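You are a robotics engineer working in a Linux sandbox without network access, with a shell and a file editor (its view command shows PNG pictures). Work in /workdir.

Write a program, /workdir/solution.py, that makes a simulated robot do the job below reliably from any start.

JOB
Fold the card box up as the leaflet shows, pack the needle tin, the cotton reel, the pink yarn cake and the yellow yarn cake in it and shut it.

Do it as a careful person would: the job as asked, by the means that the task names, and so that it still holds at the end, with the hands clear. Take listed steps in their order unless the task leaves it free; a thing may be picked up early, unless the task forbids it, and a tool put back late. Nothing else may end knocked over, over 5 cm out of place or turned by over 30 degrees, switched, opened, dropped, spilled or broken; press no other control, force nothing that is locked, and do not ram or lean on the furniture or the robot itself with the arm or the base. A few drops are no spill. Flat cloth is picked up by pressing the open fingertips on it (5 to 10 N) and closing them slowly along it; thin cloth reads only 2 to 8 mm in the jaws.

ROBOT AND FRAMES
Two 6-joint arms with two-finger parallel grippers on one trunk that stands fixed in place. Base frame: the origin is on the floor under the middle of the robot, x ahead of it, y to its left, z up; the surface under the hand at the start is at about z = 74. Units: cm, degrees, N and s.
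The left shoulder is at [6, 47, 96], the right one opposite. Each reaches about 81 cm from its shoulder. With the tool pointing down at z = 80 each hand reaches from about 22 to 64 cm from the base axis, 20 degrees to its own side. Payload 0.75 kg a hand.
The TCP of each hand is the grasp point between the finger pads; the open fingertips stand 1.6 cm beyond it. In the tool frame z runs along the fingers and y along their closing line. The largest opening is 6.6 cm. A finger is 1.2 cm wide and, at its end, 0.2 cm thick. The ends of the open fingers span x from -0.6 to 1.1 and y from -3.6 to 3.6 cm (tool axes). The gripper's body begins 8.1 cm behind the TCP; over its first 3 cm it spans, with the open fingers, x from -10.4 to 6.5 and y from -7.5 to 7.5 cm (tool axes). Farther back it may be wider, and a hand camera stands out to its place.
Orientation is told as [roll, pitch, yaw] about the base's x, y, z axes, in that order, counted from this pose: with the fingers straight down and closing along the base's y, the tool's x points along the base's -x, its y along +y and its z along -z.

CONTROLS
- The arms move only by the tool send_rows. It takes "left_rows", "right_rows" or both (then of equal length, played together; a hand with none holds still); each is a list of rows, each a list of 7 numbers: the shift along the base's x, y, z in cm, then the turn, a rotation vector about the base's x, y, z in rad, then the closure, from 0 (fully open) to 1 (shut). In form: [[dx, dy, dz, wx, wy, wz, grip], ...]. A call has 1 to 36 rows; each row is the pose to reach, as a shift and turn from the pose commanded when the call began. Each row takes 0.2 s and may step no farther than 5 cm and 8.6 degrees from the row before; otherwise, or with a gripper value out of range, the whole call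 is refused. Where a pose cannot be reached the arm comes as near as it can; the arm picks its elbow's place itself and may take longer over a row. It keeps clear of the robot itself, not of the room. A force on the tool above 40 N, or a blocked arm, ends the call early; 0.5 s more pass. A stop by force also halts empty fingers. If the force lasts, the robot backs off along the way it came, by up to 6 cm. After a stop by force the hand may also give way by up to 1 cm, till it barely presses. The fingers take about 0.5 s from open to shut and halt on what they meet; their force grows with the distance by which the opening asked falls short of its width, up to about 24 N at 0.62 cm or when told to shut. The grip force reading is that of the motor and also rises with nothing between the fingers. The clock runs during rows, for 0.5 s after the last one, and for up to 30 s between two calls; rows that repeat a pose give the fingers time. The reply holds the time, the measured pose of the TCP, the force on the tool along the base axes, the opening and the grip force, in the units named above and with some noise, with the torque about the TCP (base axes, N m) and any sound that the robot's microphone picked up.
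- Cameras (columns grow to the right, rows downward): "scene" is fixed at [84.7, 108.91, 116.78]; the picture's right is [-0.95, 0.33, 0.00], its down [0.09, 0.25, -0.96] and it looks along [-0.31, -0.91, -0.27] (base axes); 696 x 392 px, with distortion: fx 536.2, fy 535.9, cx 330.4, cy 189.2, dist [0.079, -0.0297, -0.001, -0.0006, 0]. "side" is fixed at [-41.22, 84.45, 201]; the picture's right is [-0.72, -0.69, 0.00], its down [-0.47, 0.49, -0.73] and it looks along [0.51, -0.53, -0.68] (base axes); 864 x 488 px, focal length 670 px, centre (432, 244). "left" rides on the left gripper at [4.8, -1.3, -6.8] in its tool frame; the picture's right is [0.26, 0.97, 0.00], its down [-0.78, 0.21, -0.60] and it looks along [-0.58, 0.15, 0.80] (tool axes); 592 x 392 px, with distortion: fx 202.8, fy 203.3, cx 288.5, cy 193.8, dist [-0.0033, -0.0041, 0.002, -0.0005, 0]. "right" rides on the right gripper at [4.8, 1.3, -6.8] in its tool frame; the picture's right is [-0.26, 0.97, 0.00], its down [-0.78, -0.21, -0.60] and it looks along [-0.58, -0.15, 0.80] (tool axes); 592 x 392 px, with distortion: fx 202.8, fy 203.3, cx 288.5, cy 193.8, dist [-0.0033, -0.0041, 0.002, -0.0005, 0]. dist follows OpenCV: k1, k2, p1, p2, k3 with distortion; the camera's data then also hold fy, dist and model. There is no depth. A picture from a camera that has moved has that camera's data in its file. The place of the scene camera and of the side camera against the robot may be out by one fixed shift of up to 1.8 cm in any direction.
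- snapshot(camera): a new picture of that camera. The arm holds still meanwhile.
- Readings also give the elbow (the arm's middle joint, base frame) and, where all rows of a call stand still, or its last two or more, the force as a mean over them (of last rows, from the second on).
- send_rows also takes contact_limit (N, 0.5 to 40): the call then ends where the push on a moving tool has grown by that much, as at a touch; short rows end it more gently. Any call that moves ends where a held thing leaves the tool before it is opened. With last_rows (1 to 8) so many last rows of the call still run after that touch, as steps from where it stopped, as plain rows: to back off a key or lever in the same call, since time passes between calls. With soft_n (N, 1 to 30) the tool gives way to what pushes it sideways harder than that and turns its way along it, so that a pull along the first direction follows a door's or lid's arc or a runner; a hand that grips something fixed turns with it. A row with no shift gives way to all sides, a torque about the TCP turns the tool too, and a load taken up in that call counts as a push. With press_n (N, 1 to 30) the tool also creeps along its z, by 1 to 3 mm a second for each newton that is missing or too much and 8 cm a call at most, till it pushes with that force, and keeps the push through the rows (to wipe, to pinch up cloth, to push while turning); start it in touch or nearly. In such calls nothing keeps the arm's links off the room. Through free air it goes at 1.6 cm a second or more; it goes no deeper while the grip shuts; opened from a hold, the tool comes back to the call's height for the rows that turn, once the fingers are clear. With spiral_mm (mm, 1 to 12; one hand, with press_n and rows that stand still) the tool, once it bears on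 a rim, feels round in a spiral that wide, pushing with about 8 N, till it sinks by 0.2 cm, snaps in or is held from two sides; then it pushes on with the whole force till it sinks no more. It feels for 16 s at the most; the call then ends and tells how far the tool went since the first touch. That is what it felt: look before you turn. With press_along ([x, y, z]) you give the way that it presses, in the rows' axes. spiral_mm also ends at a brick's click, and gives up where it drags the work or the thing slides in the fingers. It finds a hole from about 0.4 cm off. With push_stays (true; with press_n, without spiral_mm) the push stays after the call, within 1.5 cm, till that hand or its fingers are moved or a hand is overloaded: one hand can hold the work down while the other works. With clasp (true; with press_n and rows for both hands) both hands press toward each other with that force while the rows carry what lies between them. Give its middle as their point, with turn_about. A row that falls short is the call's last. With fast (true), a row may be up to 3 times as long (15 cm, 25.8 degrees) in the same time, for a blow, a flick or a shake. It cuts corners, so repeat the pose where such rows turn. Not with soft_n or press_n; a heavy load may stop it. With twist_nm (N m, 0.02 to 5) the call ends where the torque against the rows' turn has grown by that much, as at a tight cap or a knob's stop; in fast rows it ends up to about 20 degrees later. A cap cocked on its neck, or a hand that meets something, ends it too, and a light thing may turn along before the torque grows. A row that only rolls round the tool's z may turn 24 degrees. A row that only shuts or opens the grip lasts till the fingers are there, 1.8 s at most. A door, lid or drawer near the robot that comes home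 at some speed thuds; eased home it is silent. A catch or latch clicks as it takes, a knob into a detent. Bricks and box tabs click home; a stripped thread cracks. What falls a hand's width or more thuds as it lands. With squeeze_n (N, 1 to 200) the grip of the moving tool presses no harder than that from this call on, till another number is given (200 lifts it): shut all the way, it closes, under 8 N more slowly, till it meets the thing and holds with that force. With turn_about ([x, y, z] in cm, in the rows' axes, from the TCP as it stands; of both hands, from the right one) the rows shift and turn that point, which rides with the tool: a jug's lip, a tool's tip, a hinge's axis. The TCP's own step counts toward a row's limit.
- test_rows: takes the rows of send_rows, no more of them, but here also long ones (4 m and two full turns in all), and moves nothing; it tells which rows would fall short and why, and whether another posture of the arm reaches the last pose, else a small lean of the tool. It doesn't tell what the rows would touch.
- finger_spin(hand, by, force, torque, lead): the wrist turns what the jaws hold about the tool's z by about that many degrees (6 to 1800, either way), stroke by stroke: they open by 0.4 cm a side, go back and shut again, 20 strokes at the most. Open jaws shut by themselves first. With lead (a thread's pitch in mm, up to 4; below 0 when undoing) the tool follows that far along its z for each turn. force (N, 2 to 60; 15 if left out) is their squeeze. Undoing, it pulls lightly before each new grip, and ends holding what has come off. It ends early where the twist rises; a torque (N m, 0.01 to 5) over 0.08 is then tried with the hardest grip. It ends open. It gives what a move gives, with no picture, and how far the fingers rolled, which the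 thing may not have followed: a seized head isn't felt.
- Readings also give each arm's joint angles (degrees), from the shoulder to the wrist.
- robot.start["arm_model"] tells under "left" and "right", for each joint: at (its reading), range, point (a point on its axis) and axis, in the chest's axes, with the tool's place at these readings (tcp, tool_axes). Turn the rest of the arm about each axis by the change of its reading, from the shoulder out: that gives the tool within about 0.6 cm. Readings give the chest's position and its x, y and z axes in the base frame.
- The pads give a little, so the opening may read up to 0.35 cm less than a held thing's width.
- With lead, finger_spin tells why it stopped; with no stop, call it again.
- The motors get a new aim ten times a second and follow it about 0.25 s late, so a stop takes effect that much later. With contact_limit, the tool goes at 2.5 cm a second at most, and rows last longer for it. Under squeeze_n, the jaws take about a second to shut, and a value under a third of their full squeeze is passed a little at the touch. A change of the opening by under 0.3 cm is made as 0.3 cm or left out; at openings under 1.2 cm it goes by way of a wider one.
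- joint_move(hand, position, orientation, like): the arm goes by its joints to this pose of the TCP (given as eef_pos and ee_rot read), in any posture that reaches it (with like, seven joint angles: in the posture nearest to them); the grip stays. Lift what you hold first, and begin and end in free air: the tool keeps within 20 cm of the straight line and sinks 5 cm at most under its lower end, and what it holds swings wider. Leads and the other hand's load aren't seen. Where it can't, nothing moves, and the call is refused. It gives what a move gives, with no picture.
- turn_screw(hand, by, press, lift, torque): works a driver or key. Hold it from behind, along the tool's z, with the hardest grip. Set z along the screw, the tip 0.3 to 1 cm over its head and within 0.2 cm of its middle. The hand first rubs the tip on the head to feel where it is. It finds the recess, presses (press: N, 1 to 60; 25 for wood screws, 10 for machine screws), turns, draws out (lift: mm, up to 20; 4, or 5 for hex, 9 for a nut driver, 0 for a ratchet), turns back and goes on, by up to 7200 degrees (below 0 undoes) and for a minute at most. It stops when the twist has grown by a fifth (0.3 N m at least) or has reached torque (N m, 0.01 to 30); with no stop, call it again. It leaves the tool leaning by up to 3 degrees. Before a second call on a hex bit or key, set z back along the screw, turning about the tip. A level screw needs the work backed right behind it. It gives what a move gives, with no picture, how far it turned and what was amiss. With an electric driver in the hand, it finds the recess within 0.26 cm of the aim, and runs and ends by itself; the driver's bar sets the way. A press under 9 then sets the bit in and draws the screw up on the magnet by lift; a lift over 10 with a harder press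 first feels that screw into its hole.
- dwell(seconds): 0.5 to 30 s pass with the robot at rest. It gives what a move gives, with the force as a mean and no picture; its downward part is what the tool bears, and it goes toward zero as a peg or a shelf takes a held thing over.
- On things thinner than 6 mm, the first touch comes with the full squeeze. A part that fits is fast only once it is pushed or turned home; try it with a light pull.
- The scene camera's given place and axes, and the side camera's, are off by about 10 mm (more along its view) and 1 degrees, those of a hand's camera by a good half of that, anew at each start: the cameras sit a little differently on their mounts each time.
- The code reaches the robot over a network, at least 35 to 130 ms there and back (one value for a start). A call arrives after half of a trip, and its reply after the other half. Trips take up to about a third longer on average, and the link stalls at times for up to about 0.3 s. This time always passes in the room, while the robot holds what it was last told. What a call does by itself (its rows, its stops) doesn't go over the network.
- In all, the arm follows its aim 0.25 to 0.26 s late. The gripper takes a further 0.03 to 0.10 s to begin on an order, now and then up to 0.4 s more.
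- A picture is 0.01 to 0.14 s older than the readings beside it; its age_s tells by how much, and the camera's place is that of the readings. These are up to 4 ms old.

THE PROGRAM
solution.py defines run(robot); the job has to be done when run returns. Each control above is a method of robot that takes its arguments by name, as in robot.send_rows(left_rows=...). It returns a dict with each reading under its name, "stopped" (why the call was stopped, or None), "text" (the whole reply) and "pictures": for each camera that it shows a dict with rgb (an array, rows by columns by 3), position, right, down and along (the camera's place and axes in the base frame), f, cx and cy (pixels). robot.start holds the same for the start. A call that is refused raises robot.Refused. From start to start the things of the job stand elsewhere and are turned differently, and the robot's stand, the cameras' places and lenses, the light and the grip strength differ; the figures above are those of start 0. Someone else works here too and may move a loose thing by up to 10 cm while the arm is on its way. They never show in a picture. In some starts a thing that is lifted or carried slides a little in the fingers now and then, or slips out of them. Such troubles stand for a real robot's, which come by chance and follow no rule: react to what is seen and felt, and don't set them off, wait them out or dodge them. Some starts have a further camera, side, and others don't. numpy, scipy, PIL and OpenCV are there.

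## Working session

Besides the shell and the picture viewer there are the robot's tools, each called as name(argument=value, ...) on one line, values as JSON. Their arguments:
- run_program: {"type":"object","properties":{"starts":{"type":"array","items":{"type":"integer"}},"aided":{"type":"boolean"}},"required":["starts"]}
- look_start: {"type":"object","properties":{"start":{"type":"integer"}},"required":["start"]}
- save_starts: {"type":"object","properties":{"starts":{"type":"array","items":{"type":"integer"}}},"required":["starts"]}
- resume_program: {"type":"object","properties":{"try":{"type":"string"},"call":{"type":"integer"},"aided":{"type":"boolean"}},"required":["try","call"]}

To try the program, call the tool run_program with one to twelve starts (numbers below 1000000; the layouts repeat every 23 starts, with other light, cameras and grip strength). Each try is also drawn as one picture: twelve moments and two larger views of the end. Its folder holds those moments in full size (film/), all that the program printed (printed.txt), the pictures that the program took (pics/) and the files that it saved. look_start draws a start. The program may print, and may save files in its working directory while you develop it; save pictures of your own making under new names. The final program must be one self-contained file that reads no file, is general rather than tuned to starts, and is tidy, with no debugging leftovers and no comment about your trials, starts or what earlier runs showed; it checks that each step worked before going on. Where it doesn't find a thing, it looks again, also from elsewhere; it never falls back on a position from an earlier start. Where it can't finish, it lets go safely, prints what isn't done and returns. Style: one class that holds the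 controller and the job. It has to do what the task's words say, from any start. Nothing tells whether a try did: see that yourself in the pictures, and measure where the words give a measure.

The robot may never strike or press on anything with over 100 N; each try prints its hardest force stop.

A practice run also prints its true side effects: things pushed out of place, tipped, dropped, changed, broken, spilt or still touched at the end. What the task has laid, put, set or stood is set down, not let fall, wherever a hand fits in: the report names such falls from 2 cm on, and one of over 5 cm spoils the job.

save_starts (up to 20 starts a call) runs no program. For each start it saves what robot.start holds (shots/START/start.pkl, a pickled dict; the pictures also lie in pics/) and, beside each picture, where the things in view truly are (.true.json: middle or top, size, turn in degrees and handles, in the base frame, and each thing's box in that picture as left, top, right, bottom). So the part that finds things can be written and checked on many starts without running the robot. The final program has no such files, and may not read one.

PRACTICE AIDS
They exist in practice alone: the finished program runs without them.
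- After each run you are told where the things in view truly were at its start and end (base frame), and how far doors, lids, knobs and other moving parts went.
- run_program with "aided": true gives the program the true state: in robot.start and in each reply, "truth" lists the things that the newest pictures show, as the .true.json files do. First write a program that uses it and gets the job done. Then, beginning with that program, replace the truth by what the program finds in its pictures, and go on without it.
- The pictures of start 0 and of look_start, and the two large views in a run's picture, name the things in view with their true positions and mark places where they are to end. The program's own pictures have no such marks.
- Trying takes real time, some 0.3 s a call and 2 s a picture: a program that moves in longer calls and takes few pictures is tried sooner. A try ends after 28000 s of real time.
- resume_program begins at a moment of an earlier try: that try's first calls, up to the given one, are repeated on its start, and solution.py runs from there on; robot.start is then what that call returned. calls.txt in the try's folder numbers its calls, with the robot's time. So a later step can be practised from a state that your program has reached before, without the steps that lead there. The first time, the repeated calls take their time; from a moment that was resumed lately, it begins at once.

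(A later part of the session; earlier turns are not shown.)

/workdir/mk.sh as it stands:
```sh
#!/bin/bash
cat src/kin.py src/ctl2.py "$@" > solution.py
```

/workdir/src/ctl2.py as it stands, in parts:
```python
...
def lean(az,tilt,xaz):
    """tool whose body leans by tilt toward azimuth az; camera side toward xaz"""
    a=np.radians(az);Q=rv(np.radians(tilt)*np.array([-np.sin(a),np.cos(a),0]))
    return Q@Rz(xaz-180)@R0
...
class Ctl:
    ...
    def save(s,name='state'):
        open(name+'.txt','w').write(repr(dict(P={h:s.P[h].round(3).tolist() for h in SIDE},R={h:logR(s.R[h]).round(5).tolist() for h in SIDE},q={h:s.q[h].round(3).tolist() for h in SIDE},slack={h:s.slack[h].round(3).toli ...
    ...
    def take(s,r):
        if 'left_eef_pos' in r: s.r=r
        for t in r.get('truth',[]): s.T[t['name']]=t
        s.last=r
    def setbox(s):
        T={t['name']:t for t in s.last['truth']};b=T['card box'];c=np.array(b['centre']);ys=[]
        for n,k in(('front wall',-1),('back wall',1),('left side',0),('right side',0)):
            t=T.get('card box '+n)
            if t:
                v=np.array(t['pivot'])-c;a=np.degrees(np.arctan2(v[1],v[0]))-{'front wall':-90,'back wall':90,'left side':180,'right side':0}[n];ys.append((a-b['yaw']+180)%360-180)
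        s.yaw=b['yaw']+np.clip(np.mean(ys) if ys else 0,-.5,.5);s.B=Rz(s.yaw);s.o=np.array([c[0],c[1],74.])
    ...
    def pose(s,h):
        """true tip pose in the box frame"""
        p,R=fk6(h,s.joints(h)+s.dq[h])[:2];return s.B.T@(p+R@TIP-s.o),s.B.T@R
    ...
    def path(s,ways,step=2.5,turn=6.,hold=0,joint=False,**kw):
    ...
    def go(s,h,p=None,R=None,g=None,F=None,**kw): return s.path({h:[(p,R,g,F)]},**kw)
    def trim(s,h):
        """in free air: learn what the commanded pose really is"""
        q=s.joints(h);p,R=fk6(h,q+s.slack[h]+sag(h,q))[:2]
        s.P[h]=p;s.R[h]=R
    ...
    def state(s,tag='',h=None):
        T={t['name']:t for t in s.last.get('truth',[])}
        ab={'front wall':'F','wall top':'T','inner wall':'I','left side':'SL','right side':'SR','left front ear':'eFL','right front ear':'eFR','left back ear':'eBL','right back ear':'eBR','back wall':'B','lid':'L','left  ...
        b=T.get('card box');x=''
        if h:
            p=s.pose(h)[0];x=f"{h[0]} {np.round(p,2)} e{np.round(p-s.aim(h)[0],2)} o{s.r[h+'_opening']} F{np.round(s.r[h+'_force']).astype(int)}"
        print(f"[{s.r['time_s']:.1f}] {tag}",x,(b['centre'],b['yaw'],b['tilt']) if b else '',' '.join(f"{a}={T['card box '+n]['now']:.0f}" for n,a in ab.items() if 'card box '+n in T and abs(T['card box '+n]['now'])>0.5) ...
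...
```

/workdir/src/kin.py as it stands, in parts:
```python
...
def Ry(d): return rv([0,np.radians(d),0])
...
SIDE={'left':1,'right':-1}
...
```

run_program(starts=[5], aided=true)

```text
start 5: the program crashed; ended at 34 s after 12 calls; force stops 0; side effects: pack is still touched; pack left side is still touched; picture: runs/015_start5/film.png
truly, at the start (base frame, cm): card box middle [39.2, -5.4, 74.1], turned 1.0 degrees; needle tin middle [43.2, -33.1, 74.9], turned -23.0 degrees; card box inside top [39.2, -5.3, 74.3], turned 1.0 degrees; cotton reel middle [59.0, -24.3, 75.1], turned -43.0 degrees; pink yarn cake middle [40.4, 35.3, 75.2], turned -104.0 degrees; yellow yarn cake middle [54.2, 32.4, 75.2], turned 89.0 degrees; card box front wall middle [39.4, -16.8, 74.1], turned to -0.0 degrees (shut 90.0, open 0.0); card box wall top middle [39.4, -19.8, 74.1], turned to -0.0 degrees (shut 90.0, open 0.0); card box inner wall middle [39.5, -22.7, 74.1], turned to -0.0 degrees (shut 90.0, open 0.0); card box left front ear middle [28.6, -16.9, 74.1], turned to -0.0 degrees (shut 90.0, open 0.0); card box right front ear middle [50.2, -16.5, 74.1], turned to -0.0 degrees (shut 90.0, open 0.0); card box left side middle [28.4, -5.6, 74.1], turned to -0.0 degrees (shut 90.0, open 0.0); card box right side middle [50.0, -5.3, 74.1], turned to -0.0 degrees (shut 90.0, open 0.0); card box left lid wing middle [29.1, 16.9, 74.1], turned to 0.0 degrees (shut 90.0, open 0.0); card box lid middle [38.9, 16.7, 74.1], turned to 0.0 degrees (shut 90.0, open 0.0); card box left back ear middle [28.2, 5.6, 74.1], turned to 0.0 degrees (shut 90.0, open 0.0)
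truly, at the end (base frame, cm): card box middle [43.2, -6.2, 74.1], turned 6.0 degrees; needle tin middle [43.2, -33.1, 74.9], turned -23.0 degrees; card box inside top [43.2, -6.0, 74.3], turned 6.0 degrees; cotton reel middle [59.0, -24.3, 75.1], turned -43.0 degrees; pink yarn cake middle [40.4, 35.3, 75.2], turned -104.0 degrees; yellow yarn cake middle [54.2, 32.4, 75.2], turned 89.0 degrees; card box left side middle [32.4, -7.3, 74.2], turned to 0.5 degrees (shut 90.0, open 0.0); card box left front ear middle [33.7, -18.5, 74.2], turned to 0.5 degrees (shut 90.0, open 0.0); card box front wall middle [44.4, -17.4, 74.2], turned to 0.1 degrees (shut 90.0, open 0.0); card box left back ear middle [31.2, 3.9, 74.2], turned to 0.5 degrees (shut 90.0, open 0.0); card box wall top middle [44.7, -20.4, 74.2], turned to -0.0 degrees (shut 90.0, open 0.0); card box back wall middle [42.0, 5.1, 74.2], turned to 0.1 degrees (shut 90.0, open 0.0); card box inner wall middle [45.0, -23.3, 74.2], turned to 0.0 degrees (shut 90.0, open 0.0); card box right side middle [53.9, -5.0, 74.2], turned to 0.2 degrees (shut 90.0, open 0.0); card box lid middle [40.8, 15.8, 74.2], turned to -0.1 degrees (shut 90.0, open 0.0); card box right front ear middle [55.1, -16.2, 74.2], turned to 0.2 degrees (shut 90.0, open 0.0)
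truly, parts that move: card box front wall turns from 90 (shut) to 0 (open) degrees: -0 at the start, -0 to 0.3 on the way, 0.1 at the end; card box wall top turns from 90 (shut) to 0 (open) degrees: -0 at the start, -0 to -0 on the way, -0 at the end; card box inner wall turns from 90 (shut) to 0 (open) degrees: -0 at the start, -0 to -0 on the way, 0 at the end; card box left front ear turns from 90 (shut) to 0 (open) degrees: -0 at the start, -0 to 0.5 on the way, 0.5 at the end; card box right front ear turns from 90 (shut) to 0 (open) degrees: -0 at the start, -0 to 0.2 on the way, 0.2 at the end; card box left side turns from 90 (shut) to 0 (open) degrees: -0 at the start, -0 to 0.9 on the way, 0.5 at the end; card box right side turns from 90 (shut) to 0 (open) degrees: -0 at the start, -0 to 0.2 on the way, 0.2 at the end; card box left lid wing turns from 90 (shut) to 0 (open) degrees: 0 at the start, 0 to 0.3 on the way, 0.3 at the end
[6.8] hold r [-10.6   -1.96   0.25] e[-0.11  0.04  0.09] o6.59 F[ 2  1 21] ([39.2, -5.4, 74.1], 1.0, 0) 
[12.8] shut r [-10.62  -1.96   0.26] e[-0.12  0.04  0.09] o6.08 F[ 0  0 19] ([39.0, -5.5, 74.1], 1.0, 0) 
9.1
[15.4] rolled r [-6.67 -3.35  1.18] e[ 2.69 -1.35 -1.21] o2.38 F[-8 -1 16] ([40.8, -6.2, 74.1], 4.0, 0) 
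0.1
[17.2] open r [-8.8  -1.84  2.95] e[0.56 0.16 0.47] o6.59 F[-2 -3  2] ([41.2, -5.8, 74.1], 4.0, 0) 
[20.7]   ([41.2, -5.8, 74.1], 4.0, 0) 
[24.1] hold r [-10.58  -1.98   0.31] e[-0.08  0.02  0.01] o6.58 F[-2 -2 20] ([42.1, -5.9, 74.1], 5.0, 0) 
[30.0] shut r [-10.05  -1.98   0.31] e[0.45 0.02 0.01] o5.15 F[ 3  0 15] ([41.9, -5.9, 74.2], 5.0, 0) 
[32.0] 15 r [-8.14 -2.37  0.61] e[ 1.55 -0.37 -0.35] o2.46 F[-5  0 11] ([42.5, -6.1, 74.1], 6.0, 0) SL=1
[33.3] 30 r [-6.97 -2.85  0.33] e[ 1.29 -0.85 -0.58] o0.0 F[-13  -7  18] ([42.4, -6.4, 74.1], 6.0, 0) 
[34.4] 40 r [-6.14 -2.71  0.33] e[ 1.06 -0.71  0.03] o0.0 F[-18 -11  28] ([43.2, -6.2, 74.1], 6.0, 0) 
Traceback (most recent call last):
  File "solution.py", line 185, in run
    c.go(R,*at(a,c.r['right_opening']),None,[3,0,-16],turn=5);c.state(str(a),R)
    ~~~~^^^^^^^^^^^^^^^^^^^^^^^^^^^^^^^^^^^^^^^^^^^^^^^^^^^^^
  File "solution.py", line 150, in go
    def go(s,h,p=None,R=None,g=None,F=None,**kw): return s.path({h:[(p,R,g,F)]},**kw)
                                                         ~~~~~~^^^^^^^^^^^^^^^^^^^^^^
  File "solution.py", line 128, in path
    else: q=s.solve(h,cur[h][0]+(nxt[h][0]-cur[h][0])*f,rv(w*f)@cur[h][1])
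            ~~~~~~~^^^^^^^^^^^^^^^^^^^^^^^^^^^^^^^^^^^^^^^^^^^^^^^^^^^^^^^
  File "solution.py", line 111, in solve
    if (q<LO+1).any() or (q>HI-1).any(): raise Exception(f'limit {h} {p} {q}')
                                         ^^^^^^^^^^^^^^^^^^^^^^^^^^^^^^^^^^^^^
Exception: limit right [-7.2 -2.   0.3] [ 42.54  71.7   37.31  27.67 105.95 -51.97]
```

```bash
cd /workdir && cat > src/e6.py <<'EOF'
def run(robot):
    c=Ctl(robot);L,R='left','right'
    y=-2
    def at(a,o,xi=-7.2,z=0.3):   # hand rolled inward by a about the inner tip
        Rs=lean(0,a,270);u=np.array([np.cos(np.radians(a)),0,-np.sin(np.radians(a))])
        return np.array([xi,y,z])-u*o/2,Rs
    def rep(tag):
        p,Q=c.pose(R);o=c.r['right_opening'];u=Q[:,1]*np.sign(Q[0,1]);t=p-u*o/2;i=p+u*o/2
        a=c.T['card box left side']['now'];b=c.B.T@(np.array(c.T['card box']['centre'])-c.o)
        v=t-[-8.15+b[0],0,0.14];ar=np.radians(a)
        print(f"[{c.r['time_s']:.1f}] {tag} SL={a} roll={np.degrees(np.arcsin(-u[2])):.1f} o={o} g={c.r['right_grip_force']} slip={v[0]*np.sin(ar)+v[2]*np.cos(ar):.2f} rad={-v[0]*np.cos(ar)+v[2]*np.sin(ar):.2f} in={i[0]-b[0]:.2f},{i[2]:.2f} box={b[:2]} Fz={c.r['right_force'][2]}")
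    p,Rs=at(-2.4,6.6)
    c.path({L:[([0,22,18],lean(110,20,200),1)],R:[(p+[0,0,8],Rs,0)]},joint=True)
    for h in SIDE:c.trim(h)
    for N,seq,turn in((5,(3,10,18),2),(8,(18,),2),(12,(3,10,18),2),(8,(18,),6),(8,(10,20,28,34,40),2)):
        c.setbox()
        c.path({R:[(p+[0,0,1.5],Rs),(p,),(None,None,None,[0,0,-16])]},step=1.5,hold=1);rep(f'--N={N}')
        c.go(R,g=1,squeeze_n=N,hold=2);rep('shut');o=c.r['right_opening'];xi=-7.2-(6.6-o)/2
        for a in seq:
            c.go(R,*at(a,o,xi),turn=turn);rep(str(a))
        c.take(robot.dwell(seconds=3));rep('wait')
        c.go(R,*at(a,o,xi,z=0.5),0,[0,0,0],hold=2);c.go(R,*at(a,6.6,-7,z=1.5));rep('open')
    c.save()
EOF
./mk.sh src/e6.py
```

```text
(no output)
```

run_program(starts=[5], aided=true)

```text
start 5: the program ran to its end; ended at 100 s after 39 calls; force stops 0; side effects: none; picture: runs/016_start5/film.png
truly, at the start (base frame, cm): card box middle [39.2, -5.4, 74.1], turned 1.0 degrees; needle tin middle [43.2, -33.1, 74.9], turned -23.0 degrees; card box inside top [39.2, -5.3, 74.3], turned 1.0 degrees; cotton reel middle [59.0, -24.3, 75.1], turned -43.0 degrees; pink yarn cake middle [40.4, 35.3, 75.2], turned -104.0 degrees; yellow yarn cake middle [54.2, 32.4, 75.2], turned 89.0 degrees; card box front wall middle [39.4, -16.8, 74.1], turned to -0.0 degrees (shut 90.0, open 0.0); card box wall top middle [39.4, -19.8, 74.1], turned to -0.0 degrees (shut 90.0, open 0.0); card box inner wall middle [39.5, -22.7, 74.1], turned to -0.0 degrees (shut 90.0, open 0.0); card box left front ear middle [28.6, -16.9, 74.1], turned to -0.0 degrees (shut 90.0, open 0.0); card box right front ear middle [50.2, -16.5, 74.1], turned to -0.0 degrees (shut 90.0, open 0.0); card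 box left side middle [28.4, -5.6, 74.1], turned to -0.0 degrees (shut 90.0, open 0.0); card box right side middle [50.0, -5.3, 74.1], turned to -0.0 degrees (shut 90.0, open 0.0); card box left lid wing middle [29.1, 16.9, 74.1], turned to 0.0 degrees (shut 90.0, open 0.0); card box lid middle [38.9, 16.7, 74.1], turned to 0.0 degrees (shut 90.0, open 0.0); card box left back ear middle [28.2, 5.6, 74.1], turned to 0.0 degrees (shut 90.0, open 0.0)
truly, at the end (base frame, cm): card box middle [41.9, -4.1, 74.1], turned 5.0 degrees; needle tin middle [43.2, -33.1, 74.9], turned -23.0 degrees; card box inside top [41.9, -3.9, 74.3], turned 5.0 degrees; cotton reel middle [59.0, -24.3, 75.1], turned -43.0 degrees; pink yarn cake middle [40.4, 35.3, 75.2], turned -104.0 degrees; yellow yarn cake middle [54.2, 32.4, 75.2], turned 89.0 degrees; card box left side middle [31.5, -5.1, 75.6], turned to 33.5 degrees (shut 90.0, open 0.0); card box left front ear middle [32.6, -16.3, 75.6], turned to -0.0 degrees (shut 90.0, open 0.0); card box left back ear middle [30.5, 6.1, 75.6], turned to 0.0 degrees (shut 90.0, open 0.0); card box front wall middle [42.9, -15.4, 74.2], turned to 0.1 degrees (shut 90.0, open 0.0); card box wall top middle [43.2, -18.3, 74.2], turned to -0.0 degrees (shut 90.0, open 0.0); card box back wall middle [40.8, 7.2, 74.1], turned to -0.0 degrees (shut 90.0, open 0.0); card box inner wall middle [43.5, -21.3, 74.2], turned to -0.0 degrees (shut 90.0, open 0.0); card box lid middle [39.8, 17.9, 74.1], turned to 0.0 degrees (shut 90.0, open 0.0); card box right side middle [52.6, -3.1, 74.2], turned to 0.2 degrees (shut 90.0, open 0.0); card box left lid wing middle [30.0, 17.4, 74.2], turned to 0.1 degrees (shut 90.0, open 0.0)
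truly, parts that move: card box front wall turns from 90 (shut) to 0 (open) degrees: -0 at the start, -0 to 0.1 on the way, 0.1 at the end; card box wall top turns from 90 (shut) to 0 (open) degrees: -0 at the start, -0 to -0 on the way, -0 at the end; card box inner wall turns from 90 (shut) to 0 (open) degrees: -0 at the start, -0 to -0 on the way, -0 at the end; card box left front ear turns from 90 (shut) to 0 (open) degrees: -0 at the start, -0 to -0 on the way, -0 at the end; card box right front ear turns from 90 (shut) to 0 (open) degrees: -0 at the start, -0 to 0.1 on the way, 0.1 at the end; card box left side turns from 90 (shut) to 0 (open) degrees: -0 at the start, -0 to 62.8 on the way, 33.5 at the end; card box right side turns from 90 (shut) to 0 (open) degrees: -0 at the start, -0 to 0.2 on the way, 0.2 at the end; card box left lid wing turns from 90 (shut) to 0 (open) degrees: 0 at the start, 0 to 0.1 on the way, 0.1 at the end
.5 roll=-2.5 o=6.08 g=8.8 slip=-0.56 rad=5.19 in=-7.30,0.35 box=[-0.2  0. ] Fz=18.5
[34.6] 18 SL=27.4 roll=16.0 o=5.94 g=9.4 slip=-0.51 rad=5.09 in=-7.20,0.39 box=[-0.1  0.1] Fz=20.1
[38.1] wait SL=27.3 roll=16.0 o=5.94 g=8.7 slip=-0.54 rad=5.17 in=-7.28,0.39 box=[0.  0.1] Fz=19.1
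[40.6] open SL=11.0 roll=18.3 o=6.59 g=0.1 slip=1.96 rad=6.11 in=-7.52,1.16 box=[0.51 0.29] Fz=-6.0
[43.2] --N=12 SL=11.0 roll=-2.4 o=6.59 g=0.0 slip=-1.13 rad=5.61 in=-7.29,0.38 box=[0. 0.] Fz=19.1
[49.2] shut SL=11.3 roll=-2.6 o=5.89 g=9.6 slip=-1.02 rad=4.93 in=-7.30,0.37 box=[-0.3   0.01] Fz=18.1
[50.8] 3 SL=17.5 roll=2.7 o=5.85 g=9.9 slip=-0.99 rad=4.91 in=-7.29,0.39 box=[-0.3   0.01] Fz=17.2
[52.3] 10 SL=25.0 roll=9.1 o=5.8 g=9.5 slip=-1.04 rad=4.99 in=-7.39,0.39 box=[-0.2   0.01] Fz=18.4
[53.8] 18 SL=33.1 roll=15.8 o=5.73 g=10.0 slip=-0.99 rad=4.87 in=-7.26,0.41 box=[-0.2   0.11] Fz=17.9
[57.4] wait SL=33.0 roll=15.9 o=5.67 g=10.0 slip=-1.03 rad=4.93 in=-7.39,0.40 box=[-0.1  0.1] Fz=18.6
[59.9] open SL=14.0 roll=18.0 o=6.57 g=0.1 slip=1.53 rad=6.30 in=-7.64,1.11 box=[0.61 0.17] Fz=-6.3
[62.4] --N=8 SL=14.0 roll=-2.4 o=6.57 g=0.1 slip=-1.41 rad=5.48 in=-7.24,0.38 box=[0. 0.] Fz=17.4
[68.4] shut SL=14.1 roll=-2.5 o=5.87 g=8.7 slip=-1.24 rad=4.80 in=-7.24,0.37 box=[-0.3   0.02] Fz=18.0
[70.3] 18 SL=36.2 roll=15.9 o=5.67 g=8.1 slip=-1.20 rad=4.74 in=-7.24,0.41 box=[-0.19  0.11] Fz=18.1
[73.9] wait SL=36.3 roll=15.9 o=5.67 g=7.8 slip=-1.20 rad=4.72 in=-7.22,0.41 box=[-0.19  0.11] Fz=18.9
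[76.4] open SL=16.6 roll=18.1 o=6.59 g=0.1 slip=1.32 rad=6.14 in=-7.39,1.11 box=[0.32 0.28] Fz=-5.5
[79.0] --N=8 SL=16.6 roll=-2.4 o=6.59 g=0.1 slip=-1.65 rad=5.43 in=-7.24,0.40 box=[0. 0.] Fz=17.9
[84.9] shut SL=16.8 roll=-2.5 o=5.77 g=7.3 slip=-1.41 rad=4.62 in=-7.22,0.38 box=[-0.41 -0.07] Fz=17.3
[87.4] 10 SL=30.5 roll=8.8 o=5.66 g=9.2 slip=-1.39 rad=4.59 in=-7.22,0.41 box=[-0.41 -0.07] Fz=18.1
[89.1] 20 SL=41.4 roll=17.6 o=5.52 g=4.8 slip=-1.45 rad=4.58 in=-7.29,0.41 box=[-0.3   0.02] Fz=18.5
[90.7] 28 SL=49.9 roll=24.7 o=5.39 g=5.5 slip=-1.44 rad=4.55 in=-7.29,0.45 box=[-0.3   0.02] Fz=20.2
[92.0] 34 SL=56.3 roll=30.0 o=5.28 g=7.0 slip=-1.43 rad=4.51 in=-7.27,0.46 box=[-0.3   0.02] Fz=21.2
[93.9] 40 SL=62.8 roll=35.5 o=5.15 g=7.6 slip=-1.42 rad=4.47 in=-7.27,0.48 box=[-0.3   0.02] Fz=22.1
[97.5] wait SL=62.8 roll=35.5 o=5.15 g=7.9 slip=-1.40 rad=4.46 in=-7.24,0.48 box=[-0.3   0.02] Fz=22.6
[100.1] open SL=33.5 roll=40.1 o=6.59 g=0.0 slip=1.88 rad=7.10 in=-7.99,1.38 box=[1.02 0.23] Fz=-4.1
```

```bash
cd /workdir && d=$(ls -d runs/* | tail -1); head -22 $d/printed.txt | cut -c1-200
```

```text
[6.9] --N=5 SL=0.0 roll=-2.3 o=6.57 g=0.1 slip=-0.04 rad=5.82 in=-7.40,0.37 box=[0. 0.] Fz=20.1
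[12.8] shut SL=0.1 roll=-2.5 o=5.94 g=6.2 slip=-0.04 rad=5.28 in=-7.49,0.37 box=[-0.1  0. ] Fz=18.6
[14.0] 3 SL=5.9 roll=2.5 o=5.92 g=5.6 slip=-0.04 rad=5.30 in=-7.51,0.38 box=[-0.1  0. ] Fz=18.0
[15.3] 10 SL=12.9 roll=8.9 o=5.89 g=4.4 slip=-0.03 rad=5.27 in=-7.47,0.38 box=[-0.1  0. ] Fz=18.5
[16.7] 18 SL=19.9 roll=15.6 o=5.85 g=3.3 slip=0.04 rad=5.28 in=-7.47,0.40 box=[0.  0.1] Fz=19.9
[20.2] wait SL=19.9 roll=15.7 o=5.85 g=2.6 slip=0.06 rad=5.26 in=-7.44,0.40 box=[0.  0.1] Fz=20.1
[22.8] open SL=5.6 roll=18.3 o=6.59 g=0.0 slip=2.49 rad=5.76 in=-7.38,1.11 box=[0.3 0.2] Fz=-6.6
[25.3] --N=8 SL=5.6 roll=-2.4 o=6.59 g=0.1 slip=-0.61 rad=5.68 in=-7.28,0.36 box=[0. 0.] Fz=18.9
[31.3] shut SL=5.5 roll=-2.5 o=6.08 g=8.8 slip=-0.56 rad=5.19 in=-7.30,0.35 box=[-0.2  0. ] Fz=18.5
[34.6] 18 SL=27.4 roll=16.0 o=5.94 g=9.4 slip=-0.51 rad=5.09 in=-7.20,0.39 box=[-0.1  0.1] Fz=20.1
[38.1] wait SL=27.3 roll=16.0 o=5.94 g=8.7 slip=-0.54 rad=5.17 in=-7.28,0.39 box=[0.  0.1] Fz=19.1
[40.6] open SL=11.0 roll=18.3 o=6.59 g=0.1 slip=1.96 rad=6.11 in=-7.52,1.16 box=[0.51 0.29] Fz=-6.0
[43.2] --N=12 SL=11.0 roll=-2.4 o=6.59 g=0.0 slip=-1.13 rad=5.61 in=-7.29,0.38 box=[0. 0.] Fz=19.1
[49.2] shut SL=11.3 roll=-2.6 o=5.89 g=9.6 slip=-1.02 rad=4.93 in=-7.30,0.37 box=[-0.3   0.01] Fz=18.1
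[50.8] 3 SL=17.5 roll=2.7 o=5.85 g=9.9 slip=-0.99 rad=4.91 in=-7.29,0.39 box=[-0.3   0.01] Fz=17.2
[52.3] 10 SL=25.0 roll=9.1 o=5.8 g=9.5 slip=-1.04 rad=4.99 in=-7.39,0.39 box=[-0.2   0.01] Fz=18.4
[53.8] 18 SL=33.1 roll=15.8 o=5.73 g=10.0 slip=-0.99 rad=4.87 in=-7.26,0.41 box=[-0.2   0.11] Fz=17.9
[57.4] wait SL=33.0 roll=15.9 o=5.67 g=10.0 slip=-1.03 rad=4.93 in=-7.39,0.40 box=[-0.1  0.1] Fz=18.6
[59.9] open SL=14.0 roll=18.0 o=6.57 g=0.1 slip=1.53 rad=6.30 in=-7.64,1.11 box=[0.61 0.17] Fz=-6.3
[62.4] --N=8 SL=14.0 roll=-2.4 o=6.57 g=0.1 slip=-1.41 rad=5.48 in=-7.24,0.38 box=[0. 0.] Fz=17.4
[68.4] shut SL=14.1 roll=-2.5 o=5.87 g=8.7 slip=-1.24 rad=4.80 in=-7.24,0.37 box=[-0.3   0.02] Fz=18.0
[70.3] 18 SL=36.2 roll=15.9 o=5.67 g=8.1 slip=-1.20 rad=4.74 in=-7.24,0.41 box=[-0.19  0.11] Fz=18.1
```

```bash
cd /workdir && cat > mk.sh <<'EOF'
#!/bin/bash
cat src/kin.py src/ctl2.py src/lib.py "$@" > solution.py
if [ -n "$ST" ]; then echo "STATE=$(cat $ST)" >> solution.py; fi
EOF
cat > src/lib.py <<'EOF'
L,R='left','right'
def sd(a): return np.sin(np.radians(a))
def cd(a): return np.cos(np.radians(a))
def A(*v): return np.array(v,float)
def ang(c,n): return c.T['card box '+n]['now']
def pinch_side(c,s,y=-4,tilt=20):
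    """s=-1: side at -x"""
    def at(a,o,gap=0.95,z=0.3):
        Q=Ry(-s*a)@lean(270,tilt,270);u=A(-s*cd(a),0,-sd(a))
        return A(s*(8.15-gap),y,z+0.48*sd(tilt))-u*o/2,Q
    p,Q=at(-2.4,6.6)
    c.path({R:[(p+[0,0,7],Q,0)]});c.trim(R)
    for roll,N in((28,6),(42,7)):
        c.path({R:[(p+[0,0,0.6],Q),(p,),(None,None,None,[0,0,-15])]},step=1.5,hold=1)
        c.go(R,g=1-4.6/6.6,squeeze_n=N,hold=2);o=c.r['right_opening'];gap=0.95-(6.6-o)/2;c.state('shut',R)
        c.go(R,*at(roll,o-0.2,gap),turn=2);c.state('rolled',R)
        c.path({R:[at(roll,o,gap,z=0.6)+(None,[0,0,0]),at(roll,6.6,0.9,z=0.6)+(0,),at(roll,6.6,0.9,z=0.6)]},hold=2);c.state('open',R)
        c.setbox()
        if roll<30: c.go(R,*at(-2.4,6.6,z=0.8))
    c.go(R,at(roll,6.6,0.9,z=7)[0])
EOF
cat > src/e7.py <<'EOF'
def run(robot):
    c=Ctl(robot)
    c.path({L:[([0,22,18],lean(110,20,200),1)],R:[([-10,-6,14],lean(270,20,270),0)]},joint=True)
    for h in SIDE:c.trim(h)
    pinch_side(c,-1);pinch_side(c,1)
    c.save()
EOF
./mk.sh src/e7.py
```

```text
(no output)
```

run_program(starts=[5], aided=true)

```text
start 5: the program ran to its end; ended at 74 s after 23 calls; force stops 0; side effects: none; picture: runs/017_start5/film.png
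truly, at the start (base frame, cm): card box middle [39.2, -5.4, 74.1], turned 1.0 degrees; needle tin middle [43.2, -33.1, 74.9], turned -23.0 degrees; card box inside top [39.2, -5.3, 74.3], turned 1.0 degrees; cotton reel middle [59.0, -24.3, 75.1], turned -43.0 degrees; pink yarn cake middle [40.4, 35.3, 75.2], turned -104.0 degrees; yellow yarn cake middle [54.2, 32.4, 75.2], turned 89.0 degrees; card box front wall middle [39.4, -16.8, 74.1], turned to -0.0 degrees (shut 90.0, open 0.0); card box wall top middle [39.4, -19.8, 74.1], turned to -0.0 degrees (shut 90.0, open 0.0); card box inner wall middle [39.5, -22.7, 74.1], turned to -0.0 degrees (shut 90.0, open 0.0); card box left front ear middle [28.6, -16.9, 74.1], turned to -0.0 degrees (shut 90.0, open 0.0); card box right front ear middle [50.2, -16.5, 74.1], turned to -0.0 degrees (shut 90.0, open 0.0); card box left side middle [28.4, -5.6, 74.1], turned to -0.0 degrees (shut 90.0, open 0.0); card box right side middle [50.0, -5.3, 74.1], turned to -0.0 degrees (shut 90.0, open 0.0); card box left lid wing middle [29.1, 16.9, 74.1], turned to 0.0 degrees (shut 90.0, open 0.0); card box lid middle [38.9, 16.7, 74.1], turned to 0.0 degrees (shut 90.0, open 0.0); card box left back ear middle [28.2, 5.6, 74.1], turned to 0.0 degrees (shut 90.0, open 0.0)
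truly, at the end (base frame, cm): card box middle [39.7, -4.9, 74.1], turned 3.0 degrees; needle tin middle [43.2, -33.1, 74.9], turned -23.0 degrees; card box inside top [39.7, -4.7, 74.3], turned 3.0 degrees; cotton reel middle [59.0, -24.3, 75.1], turned -43.0 degrees; pink yarn cake middle [40.4, 35.3, 75.2], turned -104.0 degrees; yellow yarn cake middle [54.2, 32.4, 75.2], turned 89.0 degrees; card box right side middle [50.5, -4.3, 74.2], turned to 0.1 degrees (shut 90.0, open 0.0); card box right front ear middle [51.1, -15.6, 74.2], turned to 0.1 degrees (shut 90.0, open 0.0); card box front wall middle [40.3, -16.2, 74.2], turned to 0.1 degrees (shut 90.0, open 0.0); card box wall top middle [40.4, -19.2, 74.2], turned to -0.0 degrees (shut 90.0, open 0.0); card box inner wall middle [40.6, -22.1, 74.2], turned to -0.0 degrees (shut 90.0, open 0.0); card box right back ear middle [49.9, 6.9, 74.2], turned to 0.2 degrees (shut 90.0, open 0.0); card box lid middle [38.6, 17.2, 74.1], turned to 0.0 degrees (shut 90.0, open 0.0); card box back wall middle [39.1, 6.5, 74.1], turned to -0.0 degrees (shut 90.0, open 0.0); card box left side middle [29.0, -5.4, 74.9], turned to 16.9 degrees (shut 90.0, open 0.0); card box right lid wing middle [48.3, 18.1, 74.2], turned to 0.0 degrees (shut 90.0, open 0.0)
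truly, parts that move: card box front wall turns from 90 (shut) to 0 (open) degrees: -0 at the start, -0 to 0.1 on the way, 0.1 at the end; card box wall top turns from 90 (shut) to 0 (open) degrees: -0 at the start, -0 to -0 on the way, -0 at the end; card box inner wall turns from 90 (shut) to 0 (open) degrees: -0 at the start, -0 to -0 on the way, -0 at the end; card box left front ear turns from 90 (shut) to 0 (open) degrees: -0 at the start, -0 to -0 on the way, 0 at the end; card box right front ear turns from 90 (shut) to 0 (open) degrees: -0 at the start, -0 to 0.1 on the way, 0.1 at the end; card box left side turns from 90 (shut) to 0 (open) degrees: -0 at the start, -0 to 42 on the way, 16.9 at the end; card box right side turns from 90 (shut) to 0 (open) degrees: -0 at the start, -0 to 0.4 on the way, 0.1 at the end; card box left lid wing turns from 90 (shut) to 0 (open) degrees: 0 at the start, 0 to 0 on the way, 0 at the end
[14.7] shut r [-10.97  -3.89   0.4 ] e[-0.47  0.11  0.07] o5.64 F[-3 -2 18] ([38.9, -5.4, 74.1], 0.0, 0) 
[19.0] rolled r [-10.01  -4.02   1.48] e[ 0.07 -0.02 -0.26] o4.54 F[-6  1 18] ([39.0, -5.3, 74.1], 1.0, 0) SL=1
[20.9] open r [-10.32  -3.96   2.24] e[-0.16  0.04 -0.08] o6.57 F[ 2  3 -4] ([39.3, -5.3, 74.1], 2.0, 0) SL=1
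[30.4] shut r [-11.    -3.86   0.4 ] e[-0.5   0.14  0.08] o5.46 F[-1 -1 20] ([39.1, -5.2, 74.2], 1.0, 0) SL=1
[36.1] rolled r [-9.99 -3.93  2.15] e[-0.26  0.07 -0.07] o5.21 F[-11   1  25] ([39.2, -5.1, 74.1], 2.0, 0) SL=42
[38.0] open r [-9.6  -4.05  2.98] e[ 0.1  -0.05  0.01] o6.55 F[-1  0 -3] ([39.6, -5.0, 74.1], 3.0, 0) SL=17
[50.1] shut r [10.34 -4.13  0.4 ] e[-0.16 -0.13  0.07] o6.19 F[-8 -2 20] ([39.6, -5.0, 74.1], 3.0, 0) SL=17
[54.0] rolled r [ 9.36 -4.2   1.6 ] e[-0.69 -0.2  -0.27] o4.69 F[ 2  2 13] ([39.7, -5.0, 74.1], 3.0, 0) SL=17
[56.0] open r [10.28 -3.96  2.35] e[0.12 0.04 0.04] o6.59 F[ 0  0 -2] ([39.7, -4.9, 74.1], 3.0, 0) SL=17
[65.4] shut r [10.42 -3.98  0.4 ] e[-0.08  0.02  0.07] o6.08 F[-9 -4 18] ([39.7, -4.9, 74.1], 3.0, 0) SL=17
[70.6] rolled r [ 9.29 -4.04  2.15] e[-0.36 -0.04 -0.28] o4.7 F[ 2 -1 10] ([39.9, -4.8, 74.1], 3.0, 0) SL=17
[72.6] open r [ 9.63 -4.02  2.84] e[-0.08 -0.02 -0.13] o6.55 F[ 3  2 -4] ([39.7, -4.8, 74.1], 3.0, 0) SL=17
```

```bash
cd /workdir && cat > src/e7.py <<'EOF'
def run(robot):
    c=Ctl(robot);s=1;y=-6.5
    c.path({L:[([0,22,18],lean(110,20,200),1)],R:[([10,-6,8],lean(270,0,270),0)]},joint=True)
    for h in SIDE:c.trim(h)
    def rep(tag):
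        p,Q=c.pose(R);o=c.r['right_opening'];u=Q[:,1]*np.sign(Q[0,1])*-s;t=p-u*o/2;i=p+u*o/2
        a=c.T['card box right side']['now'];b=c.B.T@(np.array(c.T['card box']['centre'])-c.o)
        return f"{tag} a={a} r={np.degrees(np.arcsin(-u[2])):.1f} o={o} g={c.r['right_grip_force']} zo={t[2]:.2f} zi={i[2]:.2f} Fz={c.r['right_force'][2]:.0f} |"
    for tilt,a0,N in((0,-2.4,6),(0,-3.5,6),(0,-2.4,10),(10,-2.4,6),(10,-3.5,6),(20,-2.4,6),(20,-3.5,6),(20,-4.5,6),(20,-3.5,4),(20,-3.5,10),(0,-1.5,6),(0,-4.5,6)):
        def at(a,o,gap=0.95,z=0.3):
            Q=Ry(-s*a)@lean(270,tilt,270);u=A(-s*cd(a),0,-sd(a))
            return A(s*(8.15-gap),y,z+0.48*sd(tilt))-u*o/2,Q
        c.setbox();p,Q=at(a0,6.6,z=0.3-(a0+2.4)*0.115)
        c.path({R:[(p+[0,0,0.6],Q,0,[0,0,0]),(p,),(None,None,None,[0,0,-15])]},step=1.5,hold=1)
        c.go(R,g=1-5.0/6.6,squeeze_n=N,hold=2);o=c.r['right_opening'];gap=0.95-(6.6-o)/2;t=rep('')
        c.go(R,*at(2,o,gap),turn=2);t+=rep('')
        c.go(R,*at(7,o,gap),turn=2);t+=rep('')
        print(tilt,a0,N,t)
        c.path({R:[at(-2,o,gap),at(-2,o,gap,z=0.7)+(None,[0,0,0]),at(-2,6.6,z=0.7)+(0,)]},turn=3,hold=1)
EOF
./mk.sh src/e7.py
```

```text
(no output)
```

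run_program(starts=[5], aided=true)

```text
start 5: the program ran to its end; ended at 155 s after 61 calls; force stops 0; side effects: none; picture: runs/018_start5/film.png
truly, at the start (base frame, cm): card box middle [39.2, -5.4, 74.1], turned 1.0 degrees; needle tin middle [43.2, -33.1, 74.9], turned -23.0 degrees; card box inside top [39.2, -5.3, 74.3], turned 1.0 degrees; cotton reel middle [59.0, -24.3, 75.1], turned -43.0 degrees; pink yarn cake middle [40.4, 35.3, 75.2], turned -104.0 degrees; yellow yarn cake middle [54.2, 32.4, 75.2], turned 89.0 degrees; card box front wall middle [39.4, -16.8, 74.1], turned to -0.0 degrees (shut 90.0, open 0.0); card box wall top middle [39.4, -19.8, 74.1], turned to -0.0 degrees (shut 90.0, open 0.0); card box inner wall middle [39.5, -22.7, 74.1], turned to -0.0 degrees (shut 90.0, open 0.0); card box left front ear middle [28.6, -16.9, 74.1], turned to -0.0 degrees (shut 90.0, open 0.0); card box right front ear middle [50.2, -16.5, 74.1], turned to -0.0 degrees (shut 90.0, open 0.0); card box left side middle [28.4, -5.6, 74.1], turned to -0.0 degrees (shut 90.0, open 0.0); card box right side middle [50.0, -5.3, 74.1], turned to -0.0 degrees (shut 90.0, open 0.0); card box left lid wing middle [29.1, 16.9, 74.1], turned to 0.0 degrees (shut 90.0, open 0.0); card box lid middle [38.9, 16.7, 74.1], turned to 0.0 degrees (shut 90.0, open 0.0); card box left back ear middle [28.2, 5.6, 74.1], turned to 0.0 degrees (shut 90.0, open 0.0)
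truly, at the end (base frame, cm): card box middle [41.0, -6.2, 74.2], turned 0.0 degrees; needle tin middle [43.2, -33.1, 74.9], turned -23.0 degrees; card box inside top [41.0, -6.0, 74.3], turned 0.0 degrees; cotton reel middle [59.0, -24.3, 75.1], turned -43.0 degrees; pink yarn cake middle [40.4, 35.3, 75.2], turned -104.0 degrees; yellow yarn cake middle [54.2, 32.4, 75.2], turned 89.0 degrees; card box right front ear middle [51.8, -17.5, 74.2], turned to 0.4 degrees (shut 90.0, open 0.0); card box right side middle [51.8, -6.2, 74.2], turned to -0.2 degrees (shut 90.0, open 0.0); card box front wall middle [41.0, -17.5, 74.2], turned to 0.0 degrees (shut 90.0, open 0.0); card box wall top middle [41.0, -20.5, 74.2], turned to -0.0 degrees (shut 90.0, open 0.0); card box inner wall middle [41.0, -23.5, 74.2], turned to -0.0 degrees (shut 90.0, open 0.0); card box right back ear middle [51.8, 5.1, 74.2], turned to 0.1 degrees (shut 90.0, open 0.0); card box lid middle [41.0, 15.9, 74.2], turned to 0.0 degrees (shut 90.0, open 0.0); card box back wall middle [41.0, 5.1, 74.2], turned to -0.0 degrees (shut 90.0, open 0.0); card box left lid wing middle [31.2, 16.3, 74.2], turned to 0.0 degrees (shut 90.0, open 0.0); card box lid flap middle [41.0, 26.3, 74.2], turned to -0.0 degrees (shut 90.0, open 0.0)
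truly, parts that move: card box front wall turns from 90 (shut) to 0 (open) degrees: -0 at the start, -0 to 0.1 on the way, 0 at the end; card box wall top turns from 90 (shut) to 0 (open) degrees: -0 at the start, -0 to -0 on the way, -0 at the end; card box inner wall turns from 90 (shut) to 0 (open) degrees: -0 at the start, -0 to -0 on the way, -0 at the end; card box left front ear turns from 90 (shut) to 0 (open) degrees: -0 at the start, -0 to 0.1 on the way, 0.1 at the end; card box right front ear turns from 90 (shut) to 0 (open) degrees: -0 at the start, -0 to 0.4 on the way, 0.4 at the end; card box left side turns from 90 (shut) to 0 (open) degrees: -0 at the start, -0 to -0 on the way, 0 at the end; card box right side turns from 90 (shut) to 0 (open) degrees: -0 at the start, -0.2 to 11.8 on the way, -0.2 at the end; card box left lid wing turns from 90 (shut) to 0 (open) degrees: 0 at the start, 0 to 0 on the way, 0 at the end
0 -2.4 6  a=0.1 r=-2.3 o=6.08 g=6.7 zo=0.08 zi=0.33 Fz=17 | a=5.1 r=1.8 o=6.06 g=6.3 zo=0.54 zi=0.35 Fz=12 | a=10.3 r=6.5 o=6.03 g=5.3 zo=1.05 zi=0.36 Fz=10 |
0 -3.5 6  a=0.4 r=-2.7 o=5.75 g=3.5 zo=0.04 zi=0.32 Fz=14 | a=5.7 r=2.1 o=5.59 g=7.1 zo=0.56 zi=0.35 Fz=9 | a=10.6 r=6.7 o=5.56 g=6.3 zo=1.01 zi=0.36 Fz=8 |
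0 -2.4 10  a=1.1 r=-2.2 o=5.94 g=9.6 zo=0.09 zi=0.32 Fz=18 | a=5.8 r=1.8 o=5.92 g=8.2 zo=0.53 zi=0.34 Fz=10 | a=10.6 r=6.1 o=5.89 g=8.0 zo=0.99 zi=0.36 Fz=11 |
10 -2.4 6  a=1.3 r=-2.1 o=6.19 g=4.6 zo=0.16 zi=0.38 Fz=18 | a=6.0 r=2.2 o=6.17 g=4.1 zo=0.63 zi=0.40 Fz=10 | a=0.5 r=6.5 o=5.18 g=0.3 zo=0.99 zi=0.41 Fz=12 |
10 -3.5 6  a=0.0 r=-2.5 o=6.01 g=6.8 zo=0.12 zi=0.38 Fz=16 | a=5.6 r=2.6 o=5.98 g=5.6 zo=0.66 zi=0.38 Fz=11 | a=0.5 r=6.9 o=5.17 g=0.1 zo=1.02 zi=0.40 Fz=11 |
20 -2.4 6  a=-0.1 r=-0.2 o=6.36 g=3.5 zo=0.44 zi=0.46 Fz=17 | a=0.0 r=3.0 o=5.17 g=0.5 zo=0.73 zi=0.46 Fz=13 | a=0.0 r=7.7 o=5.14 g=0.0 zo=1.17 zi=0.48 Fz=11 |
20 -3.5 6  a=0.0 r=-2.1 o=6.1 g=4.0 zo=0.22 zi=0.44 Fz=18 | a=0.5 r=2.9 o=5.17 g=1.5 zo=0.71 zi=0.45 Fz=15 | a=0.5 r=7.1 o=5.12 g=1.0 zo=1.11 zi=0.47 Fz=13 |
20 -4.5 6  a=0.4 r=-2.2 o=5.7 g=6.8 zo=0.25 zi=0.47 Fz=15 | a=6.8 r=3.5 o=5.68 g=5.7 zo=0.83 zi=0.48 Fz=11 | a=11.8 r=8.2 o=5.66 g=5.6 zo=1.31 zi=0.51 Fz=9 |
20 -3.5 4  a=1.9 r=-1.5 o=5.63 g=3.8 zo=0.30 zi=0.45 Fz=15 | a=6.9 r=3.6 o=5.6 g=2.8 zo=0.83 zi=0.48 Fz=10 | a=0.0 r=7.8 o=4.86 g=0.1 zo=1.12 zi=0.47 Fz=11 |
20 -3.5 10  a=0.0 r=-1.9 o=6.17 g=8.9 zo=0.24 zi=0.45 Fz=17 | a=6.6 r=3.6 o=6.15 g=8.0 zo=0.85 zi=0.46 Fz=12 | a=11.7 r=8.1 o=6.1 g=8.8 zo=1.35 zi=0.50 Fz=11 |
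0 -1.5 6  a=1.3 r=-1.3 o=6.3 g=7.7 zo=0.19 zi=0.34 Fz=18 | a=5.3 r=1.9 o=6.29 g=6.7 zo=0.54 zi=0.33 Fz=10 | a=10.8 r=6.6 o=6.26 g=5.5 zo=1.09 zi=0.37 Fz=10 |
0 -4.5 6  a=0.0 r=-3.1 o=5.05 g=3.0 zo=0.06 zi=0.34 Fz=13 | a=0.1 r=2.4 o=4.93 g=0.0 zo=0.54 zi=0.33 Fz=9 | a=0.1 r=6.7 o=4.91 g=0.0 zo=0.92 zi=0.35 Fz=9 |
```

```bash
cd /workdir && sed -i 's/def pinch_side(c,s,y=-4,tilt=20)/def pinch_side(c,s,y=-6.5,tilt=0)/; s/((28,6),(42,7))/((28,8),(40,8))/; s/at(-2.4,6.6/at(-2.2,6.6/g' src/lib.py && cat > src/e7.py <<'EOF'
def run(robot):
    c=Ctl(robot)
    c.path({L:[([0,22,18],lean(110,20,200),1)],R:[([10,-6,14],lean(270,10,270),0)]},joint=True)
    for h in SIDE:c.trim(h)
    pinch_side(c,1);pinch_side(c,-1,-5)
    c.save()
EOF
./mk.sh src/e7.py
```

```text
(no output)
```

run_program(starts=[5], aided=true)

```text
start 5: the program ran to its end; ended at 73 s after 23 calls; force stops 0; side effects: none; picture: runs/019_start5/film.png
truly, at the start (base frame, cm): card box middle [39.2, -5.4, 74.1], turned 1.0 degrees; needle tin middle [43.2, -33.1, 74.9], turned -23.0 degrees; card box inside top [39.2, -5.3, 74.3], turned 1.0 degrees; cotton reel middle [59.0, -24.3, 75.1], turned -43.0 degrees; pink yarn cake middle [40.4, 35.3, 75.2], turned -104.0 degrees; yellow yarn cake middle [54.2, 32.4, 75.2], turned 89.0 degrees; card box front wall middle [39.4, -16.8, 74.1], turned to -0.0 degrees (shut 90.0, open 0.0); card box wall top middle [39.4, -19.8, 74.1], turned to -0.0 degrees (shut 90.0, open 0.0); card box inner wall middle [39.5, -22.7, 74.1], turned to -0.0 degrees (shut 90.0, open 0.0); card box left front ear middle [28.6, -16.9, 74.1], turned to -0.0 degrees (shut 90.0, open 0.0); card box right front ear middle [50.2, -16.5, 74.1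], turned to -0.0 degrees (shut 90.0, open 0.0); card box left side middle [28.4, -5.6, 74.1], turned to -0.0 degrees (shut 90.0, open 0.0); card box right side middle [50.0, -5.3, 74.1], turned to -0.0 degrees (shut 90.0, open 0.0); card box left lid wing middle [29.1, 16.9, 74.1], turned to 0.0 degrees (shut 90.0, open 0.0); card box lid middle [38.9, 16.7, 74.1], turned to 0.0 degrees (shut 90.0, open 0.0); card box left back ear middle [28.2, 5.6, 74.1], turned to 0.0 degrees (shut 90.0, open 0.0)
truly, at the end (base frame, cm): card box middle [40.2, -4.9, 74.2], turned 3.0 degrees; needle tin middle [43.2, -33.1, 74.9], turned -23.0 degrees; card box inside top [40.2, -4.7, 74.3], turned 3.0 degrees; cotton reel middle [59.0, -24.3, 75.1], turned -43.0 degrees; pink yarn cake middle [40.4, 35.3, 75.2], turned -104.0 degrees; yellow yarn cake middle [54.2, 32.4, 75.2], turned 89.0 degrees; card box left side middle [29.5, -5.4, 75.1], turned to 21.0 degrees (shut 90.0, open 0.0); card box left front ear middle [30.1, -16.6, 75.1], turned to 0.0 degrees (shut 90.0, open 0.0); card box front wall middle [40.7, -16.2, 74.2], turned to 0.0 degrees (shut 90.0, open 0.0); card box wall top middle [40.8, -19.2, 74.2], turned to -0.0 degrees (shut 90.0, open 0.0); card box inner wall middle [41.0, -22.1, 74.2], turned to -0.0 degrees (shut 90.0, open 0.0); card box left back ear middle [29.0, 5.9, 75.1], turned to 0.0 degrees (shut 90.0, open 0.0); card box lid middle [39.1, 17.2, 74.1], turned to 0.0 degrees (shut 90.0, open 0.0); card box back wall middle [39.6, 6.4, 74.2], turned to -0.0 degrees (shut 90.0, open 0.0); card box left lid wing middle [29.4, 17.1, 74.2], turned to 0.1 degrees (shut 90.0, open 0.0); card box right lid wing middle [48.9, 18.0, 74.2], turned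 to 0.0 degrees (shut 90.0, open 0.0)
truly, parts that move: card box front wall turns from 90 (shut) to 0 (open) degrees: -0 at the start, -0 to 0.1 on the way, 0 at the end; card box wall top turns from 90 (shut) to 0 (open) degrees: -0 at the start, -0 to -0 on the way, -0 at the end; card box inner wall turns from 90 (shut) to 0 (open) degrees: -0 at the start, -0 to -0 on the way, -0 at the end; card box left front ear turns from 90 (shut) to 0 (open) degrees: -0 at the start, -0 to -0 on the way, 0 at the end; card box right front ear turns from 90 (shut) to 0 (open) degrees: -0 at the start, -0 to -0 on the way, 0 at the end; card box left side turns from 90 (shut) to 0 (open) degrees: -0 at the start, -0 to 48.7 on the way, 21 at the end; card box right side turns from 90 (shut) to 0 (open) degrees: -0 at the start, -0 to 0.2 on the way, 0.1 at the end; card box left lid wing turns from 90 (shut) to 0 (open) degrees: 0 at the start, 0 to 0.1 on the way, 0.1 at the end
[15.4] shut r [10.37 -6.41  0.19] e[-0.13  0.09  0.02] o6.24 F[ 5  2 18] ([39.2, -5.4, 74.1], 1.0, 0) 
[19.1] rolled r [ 9.45 -6.53  1.42] e[-0.59 -0.03 -0.3 ] o4.63 F[ 4  4 12] ([39.3, -5.4, 74.1], 1.0, 0) 
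[21.1] open r [10.46 -6.4   2.25] e[0.3 0.1 0.1] o6.59 F[ 2  3 -3] ([39.2, -5.4, 74.1], 1.0, 0) 
[30.6] shut r [10.66 -6.46  0.21] e[0.16 0.04 0.04] o5.85 F[ 1  1 17] ([39.3, -5.4, 74.1], 1.0, 0) 
[35.5] rolled r [ 9.44 -6.68  1.8 ] e[-0.3  -0.18 -0.31] o4.41 F[ 5  3 10] ([39.4, -5.3, 74.1], 0.0, 0) 
[37.5] open r [10.01 -6.65  2.63] e[ 0.23 -0.15 -0.09] o6.58 F[ 4  4 -4] ([39.3, -5.3, 74.1], 0.0, 0) 
[49.5] shut r [-10.48  -5.02   0.24] e[ 0.01 -0.02  0.07] o6.13 F[ 0 -3 15] ([39.2, -5.3, 74.1], -1.0, 0) 
[53.2] rolled r [-9.41 -5.05  1.4 ] e[ 0.65 -0.05 -0.29] o4.76 F[-7 -3 12] ([39.3, -5.1, 74.1], 0.0, 0) SL=5
[55.2] open r [-10.28  -5.03   2.11] e[-0.12 -0.03 -0.04] o6.59 F[ 7  7 -5] ([39.6, -5.0, 74.1], 1.0, 0) SL=5
[64.7] shut r [-10.42  -4.96   0.23] e[0.08 0.04 0.06] o6.03 F[ 2  2 13] ([39.5, -5.1, 74.1], 1.0, 0) SL=5
[70.2] rolled r [-9.42 -5.    2.11] e[ 0.3   0.   -0.06] o5.59 F[-11  -5  21] ([39.7, -4.8, 74.1], 2.0, 0) SL=49
[72.1] open r [-9.69 -5.01  2.71] e[ 0.09 -0.01 -0.01] o6.59 F[ 7  7 -5] ([40.2, -4.9, 74.2], 3.0, 0) SL=21
```

```bash
cd /workdir && cat > src/e7.py <<'EOF'
def run(robot):
    c=Ctl(robot);s=1;y=-6.5;tilt=0;a0=-2.2
    c.path({L:[([0,22,18],lean(110,20,200),1)],R:[([10,-6,8],lean(270,0,270),0)]},joint=True)
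    for h in SIDE:c.trim(h)
    def rep(tag):
        p,Q=c.pose(R);o=c.r['right_opening'];u=Q[:,1]*np.sign(Q[0,1])*-s;t=p-u*o/2;i=p+u*o/2
        a=c.T['card box right side']['now'];b=c.B.T@(np.array(c.T['card box']['centre'])-c.o)
        return f"{tag} a={a} r={np.degrees(np.arcsin(-u[2])):.1f} o={o} g={c.r['right_grip_force']} s={(t[2]-0.09-5.3*sd(a)):.2f} F={np.round(c.r['right_force']).astype(int)} |"
    for N,W,H,turn,seq in((8,15,0,2,(10,)),(8,15,0,2,(14,)),(8,15,0,1,(14,)),(12,20,0,2,(14,)),(12,20,0,1,(14,)),(8,15,3,2,(14,)),(8,15,0,2,(3,7,11,15)),(5,15,0,2,(3,7,11,15)),(12,20,0,2,(3,7,11,15))):
        def at(a,o,gap=0.95,z=0.3):
            Q=Ry(-s*a)@lean(270,tilt,270);u=A(-s*cd(a),0,-sd(a))
            return A(s*(8.15-gap),y,z+0.48*sd(tilt))-u*o/2,Q
        c.setbox();p,Q=at(a0,6.6,z=0.3-(a0+2.4)*0.115)
        c.path({R:[(p+[0,0,0.6],Q,0,[0,0,0]),(p,),(None,None,None,[0,0,-W])]},step=1.5,hold=1)
        c.go(R,g=1-5.0/6.6,F=[-s*H,0,-W],squeeze_n=N,hold=2);o=c.r['right_opening'];gap=0.95-(6.6-o)/2;t=rep('')
        for a in seq: c.go(R,*at(a,o,gap),turn=turn);t+=rep('')
        print(N,W,H,turn,t)
        c.path({R:[at(0,o,gap),at(0,o,gap,z=0.7)+(None,[0,0,0]),at(0,6.6,z=0.7)+(0,),at(0,6.6,z=2)+(0,),at(0,6.6,2,z=2),at(0,6.6,2,z=0.3),at(0,6.6,2,z=0.3)+(0,[0,0,-8]),at(0,6.6,2,z=2)+(0,[0,0,0]),at(0,6.6,z=2)]},turn=3,hold=1)
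EOF
./mk.sh src/e7.py
```

```text
(no output)
```

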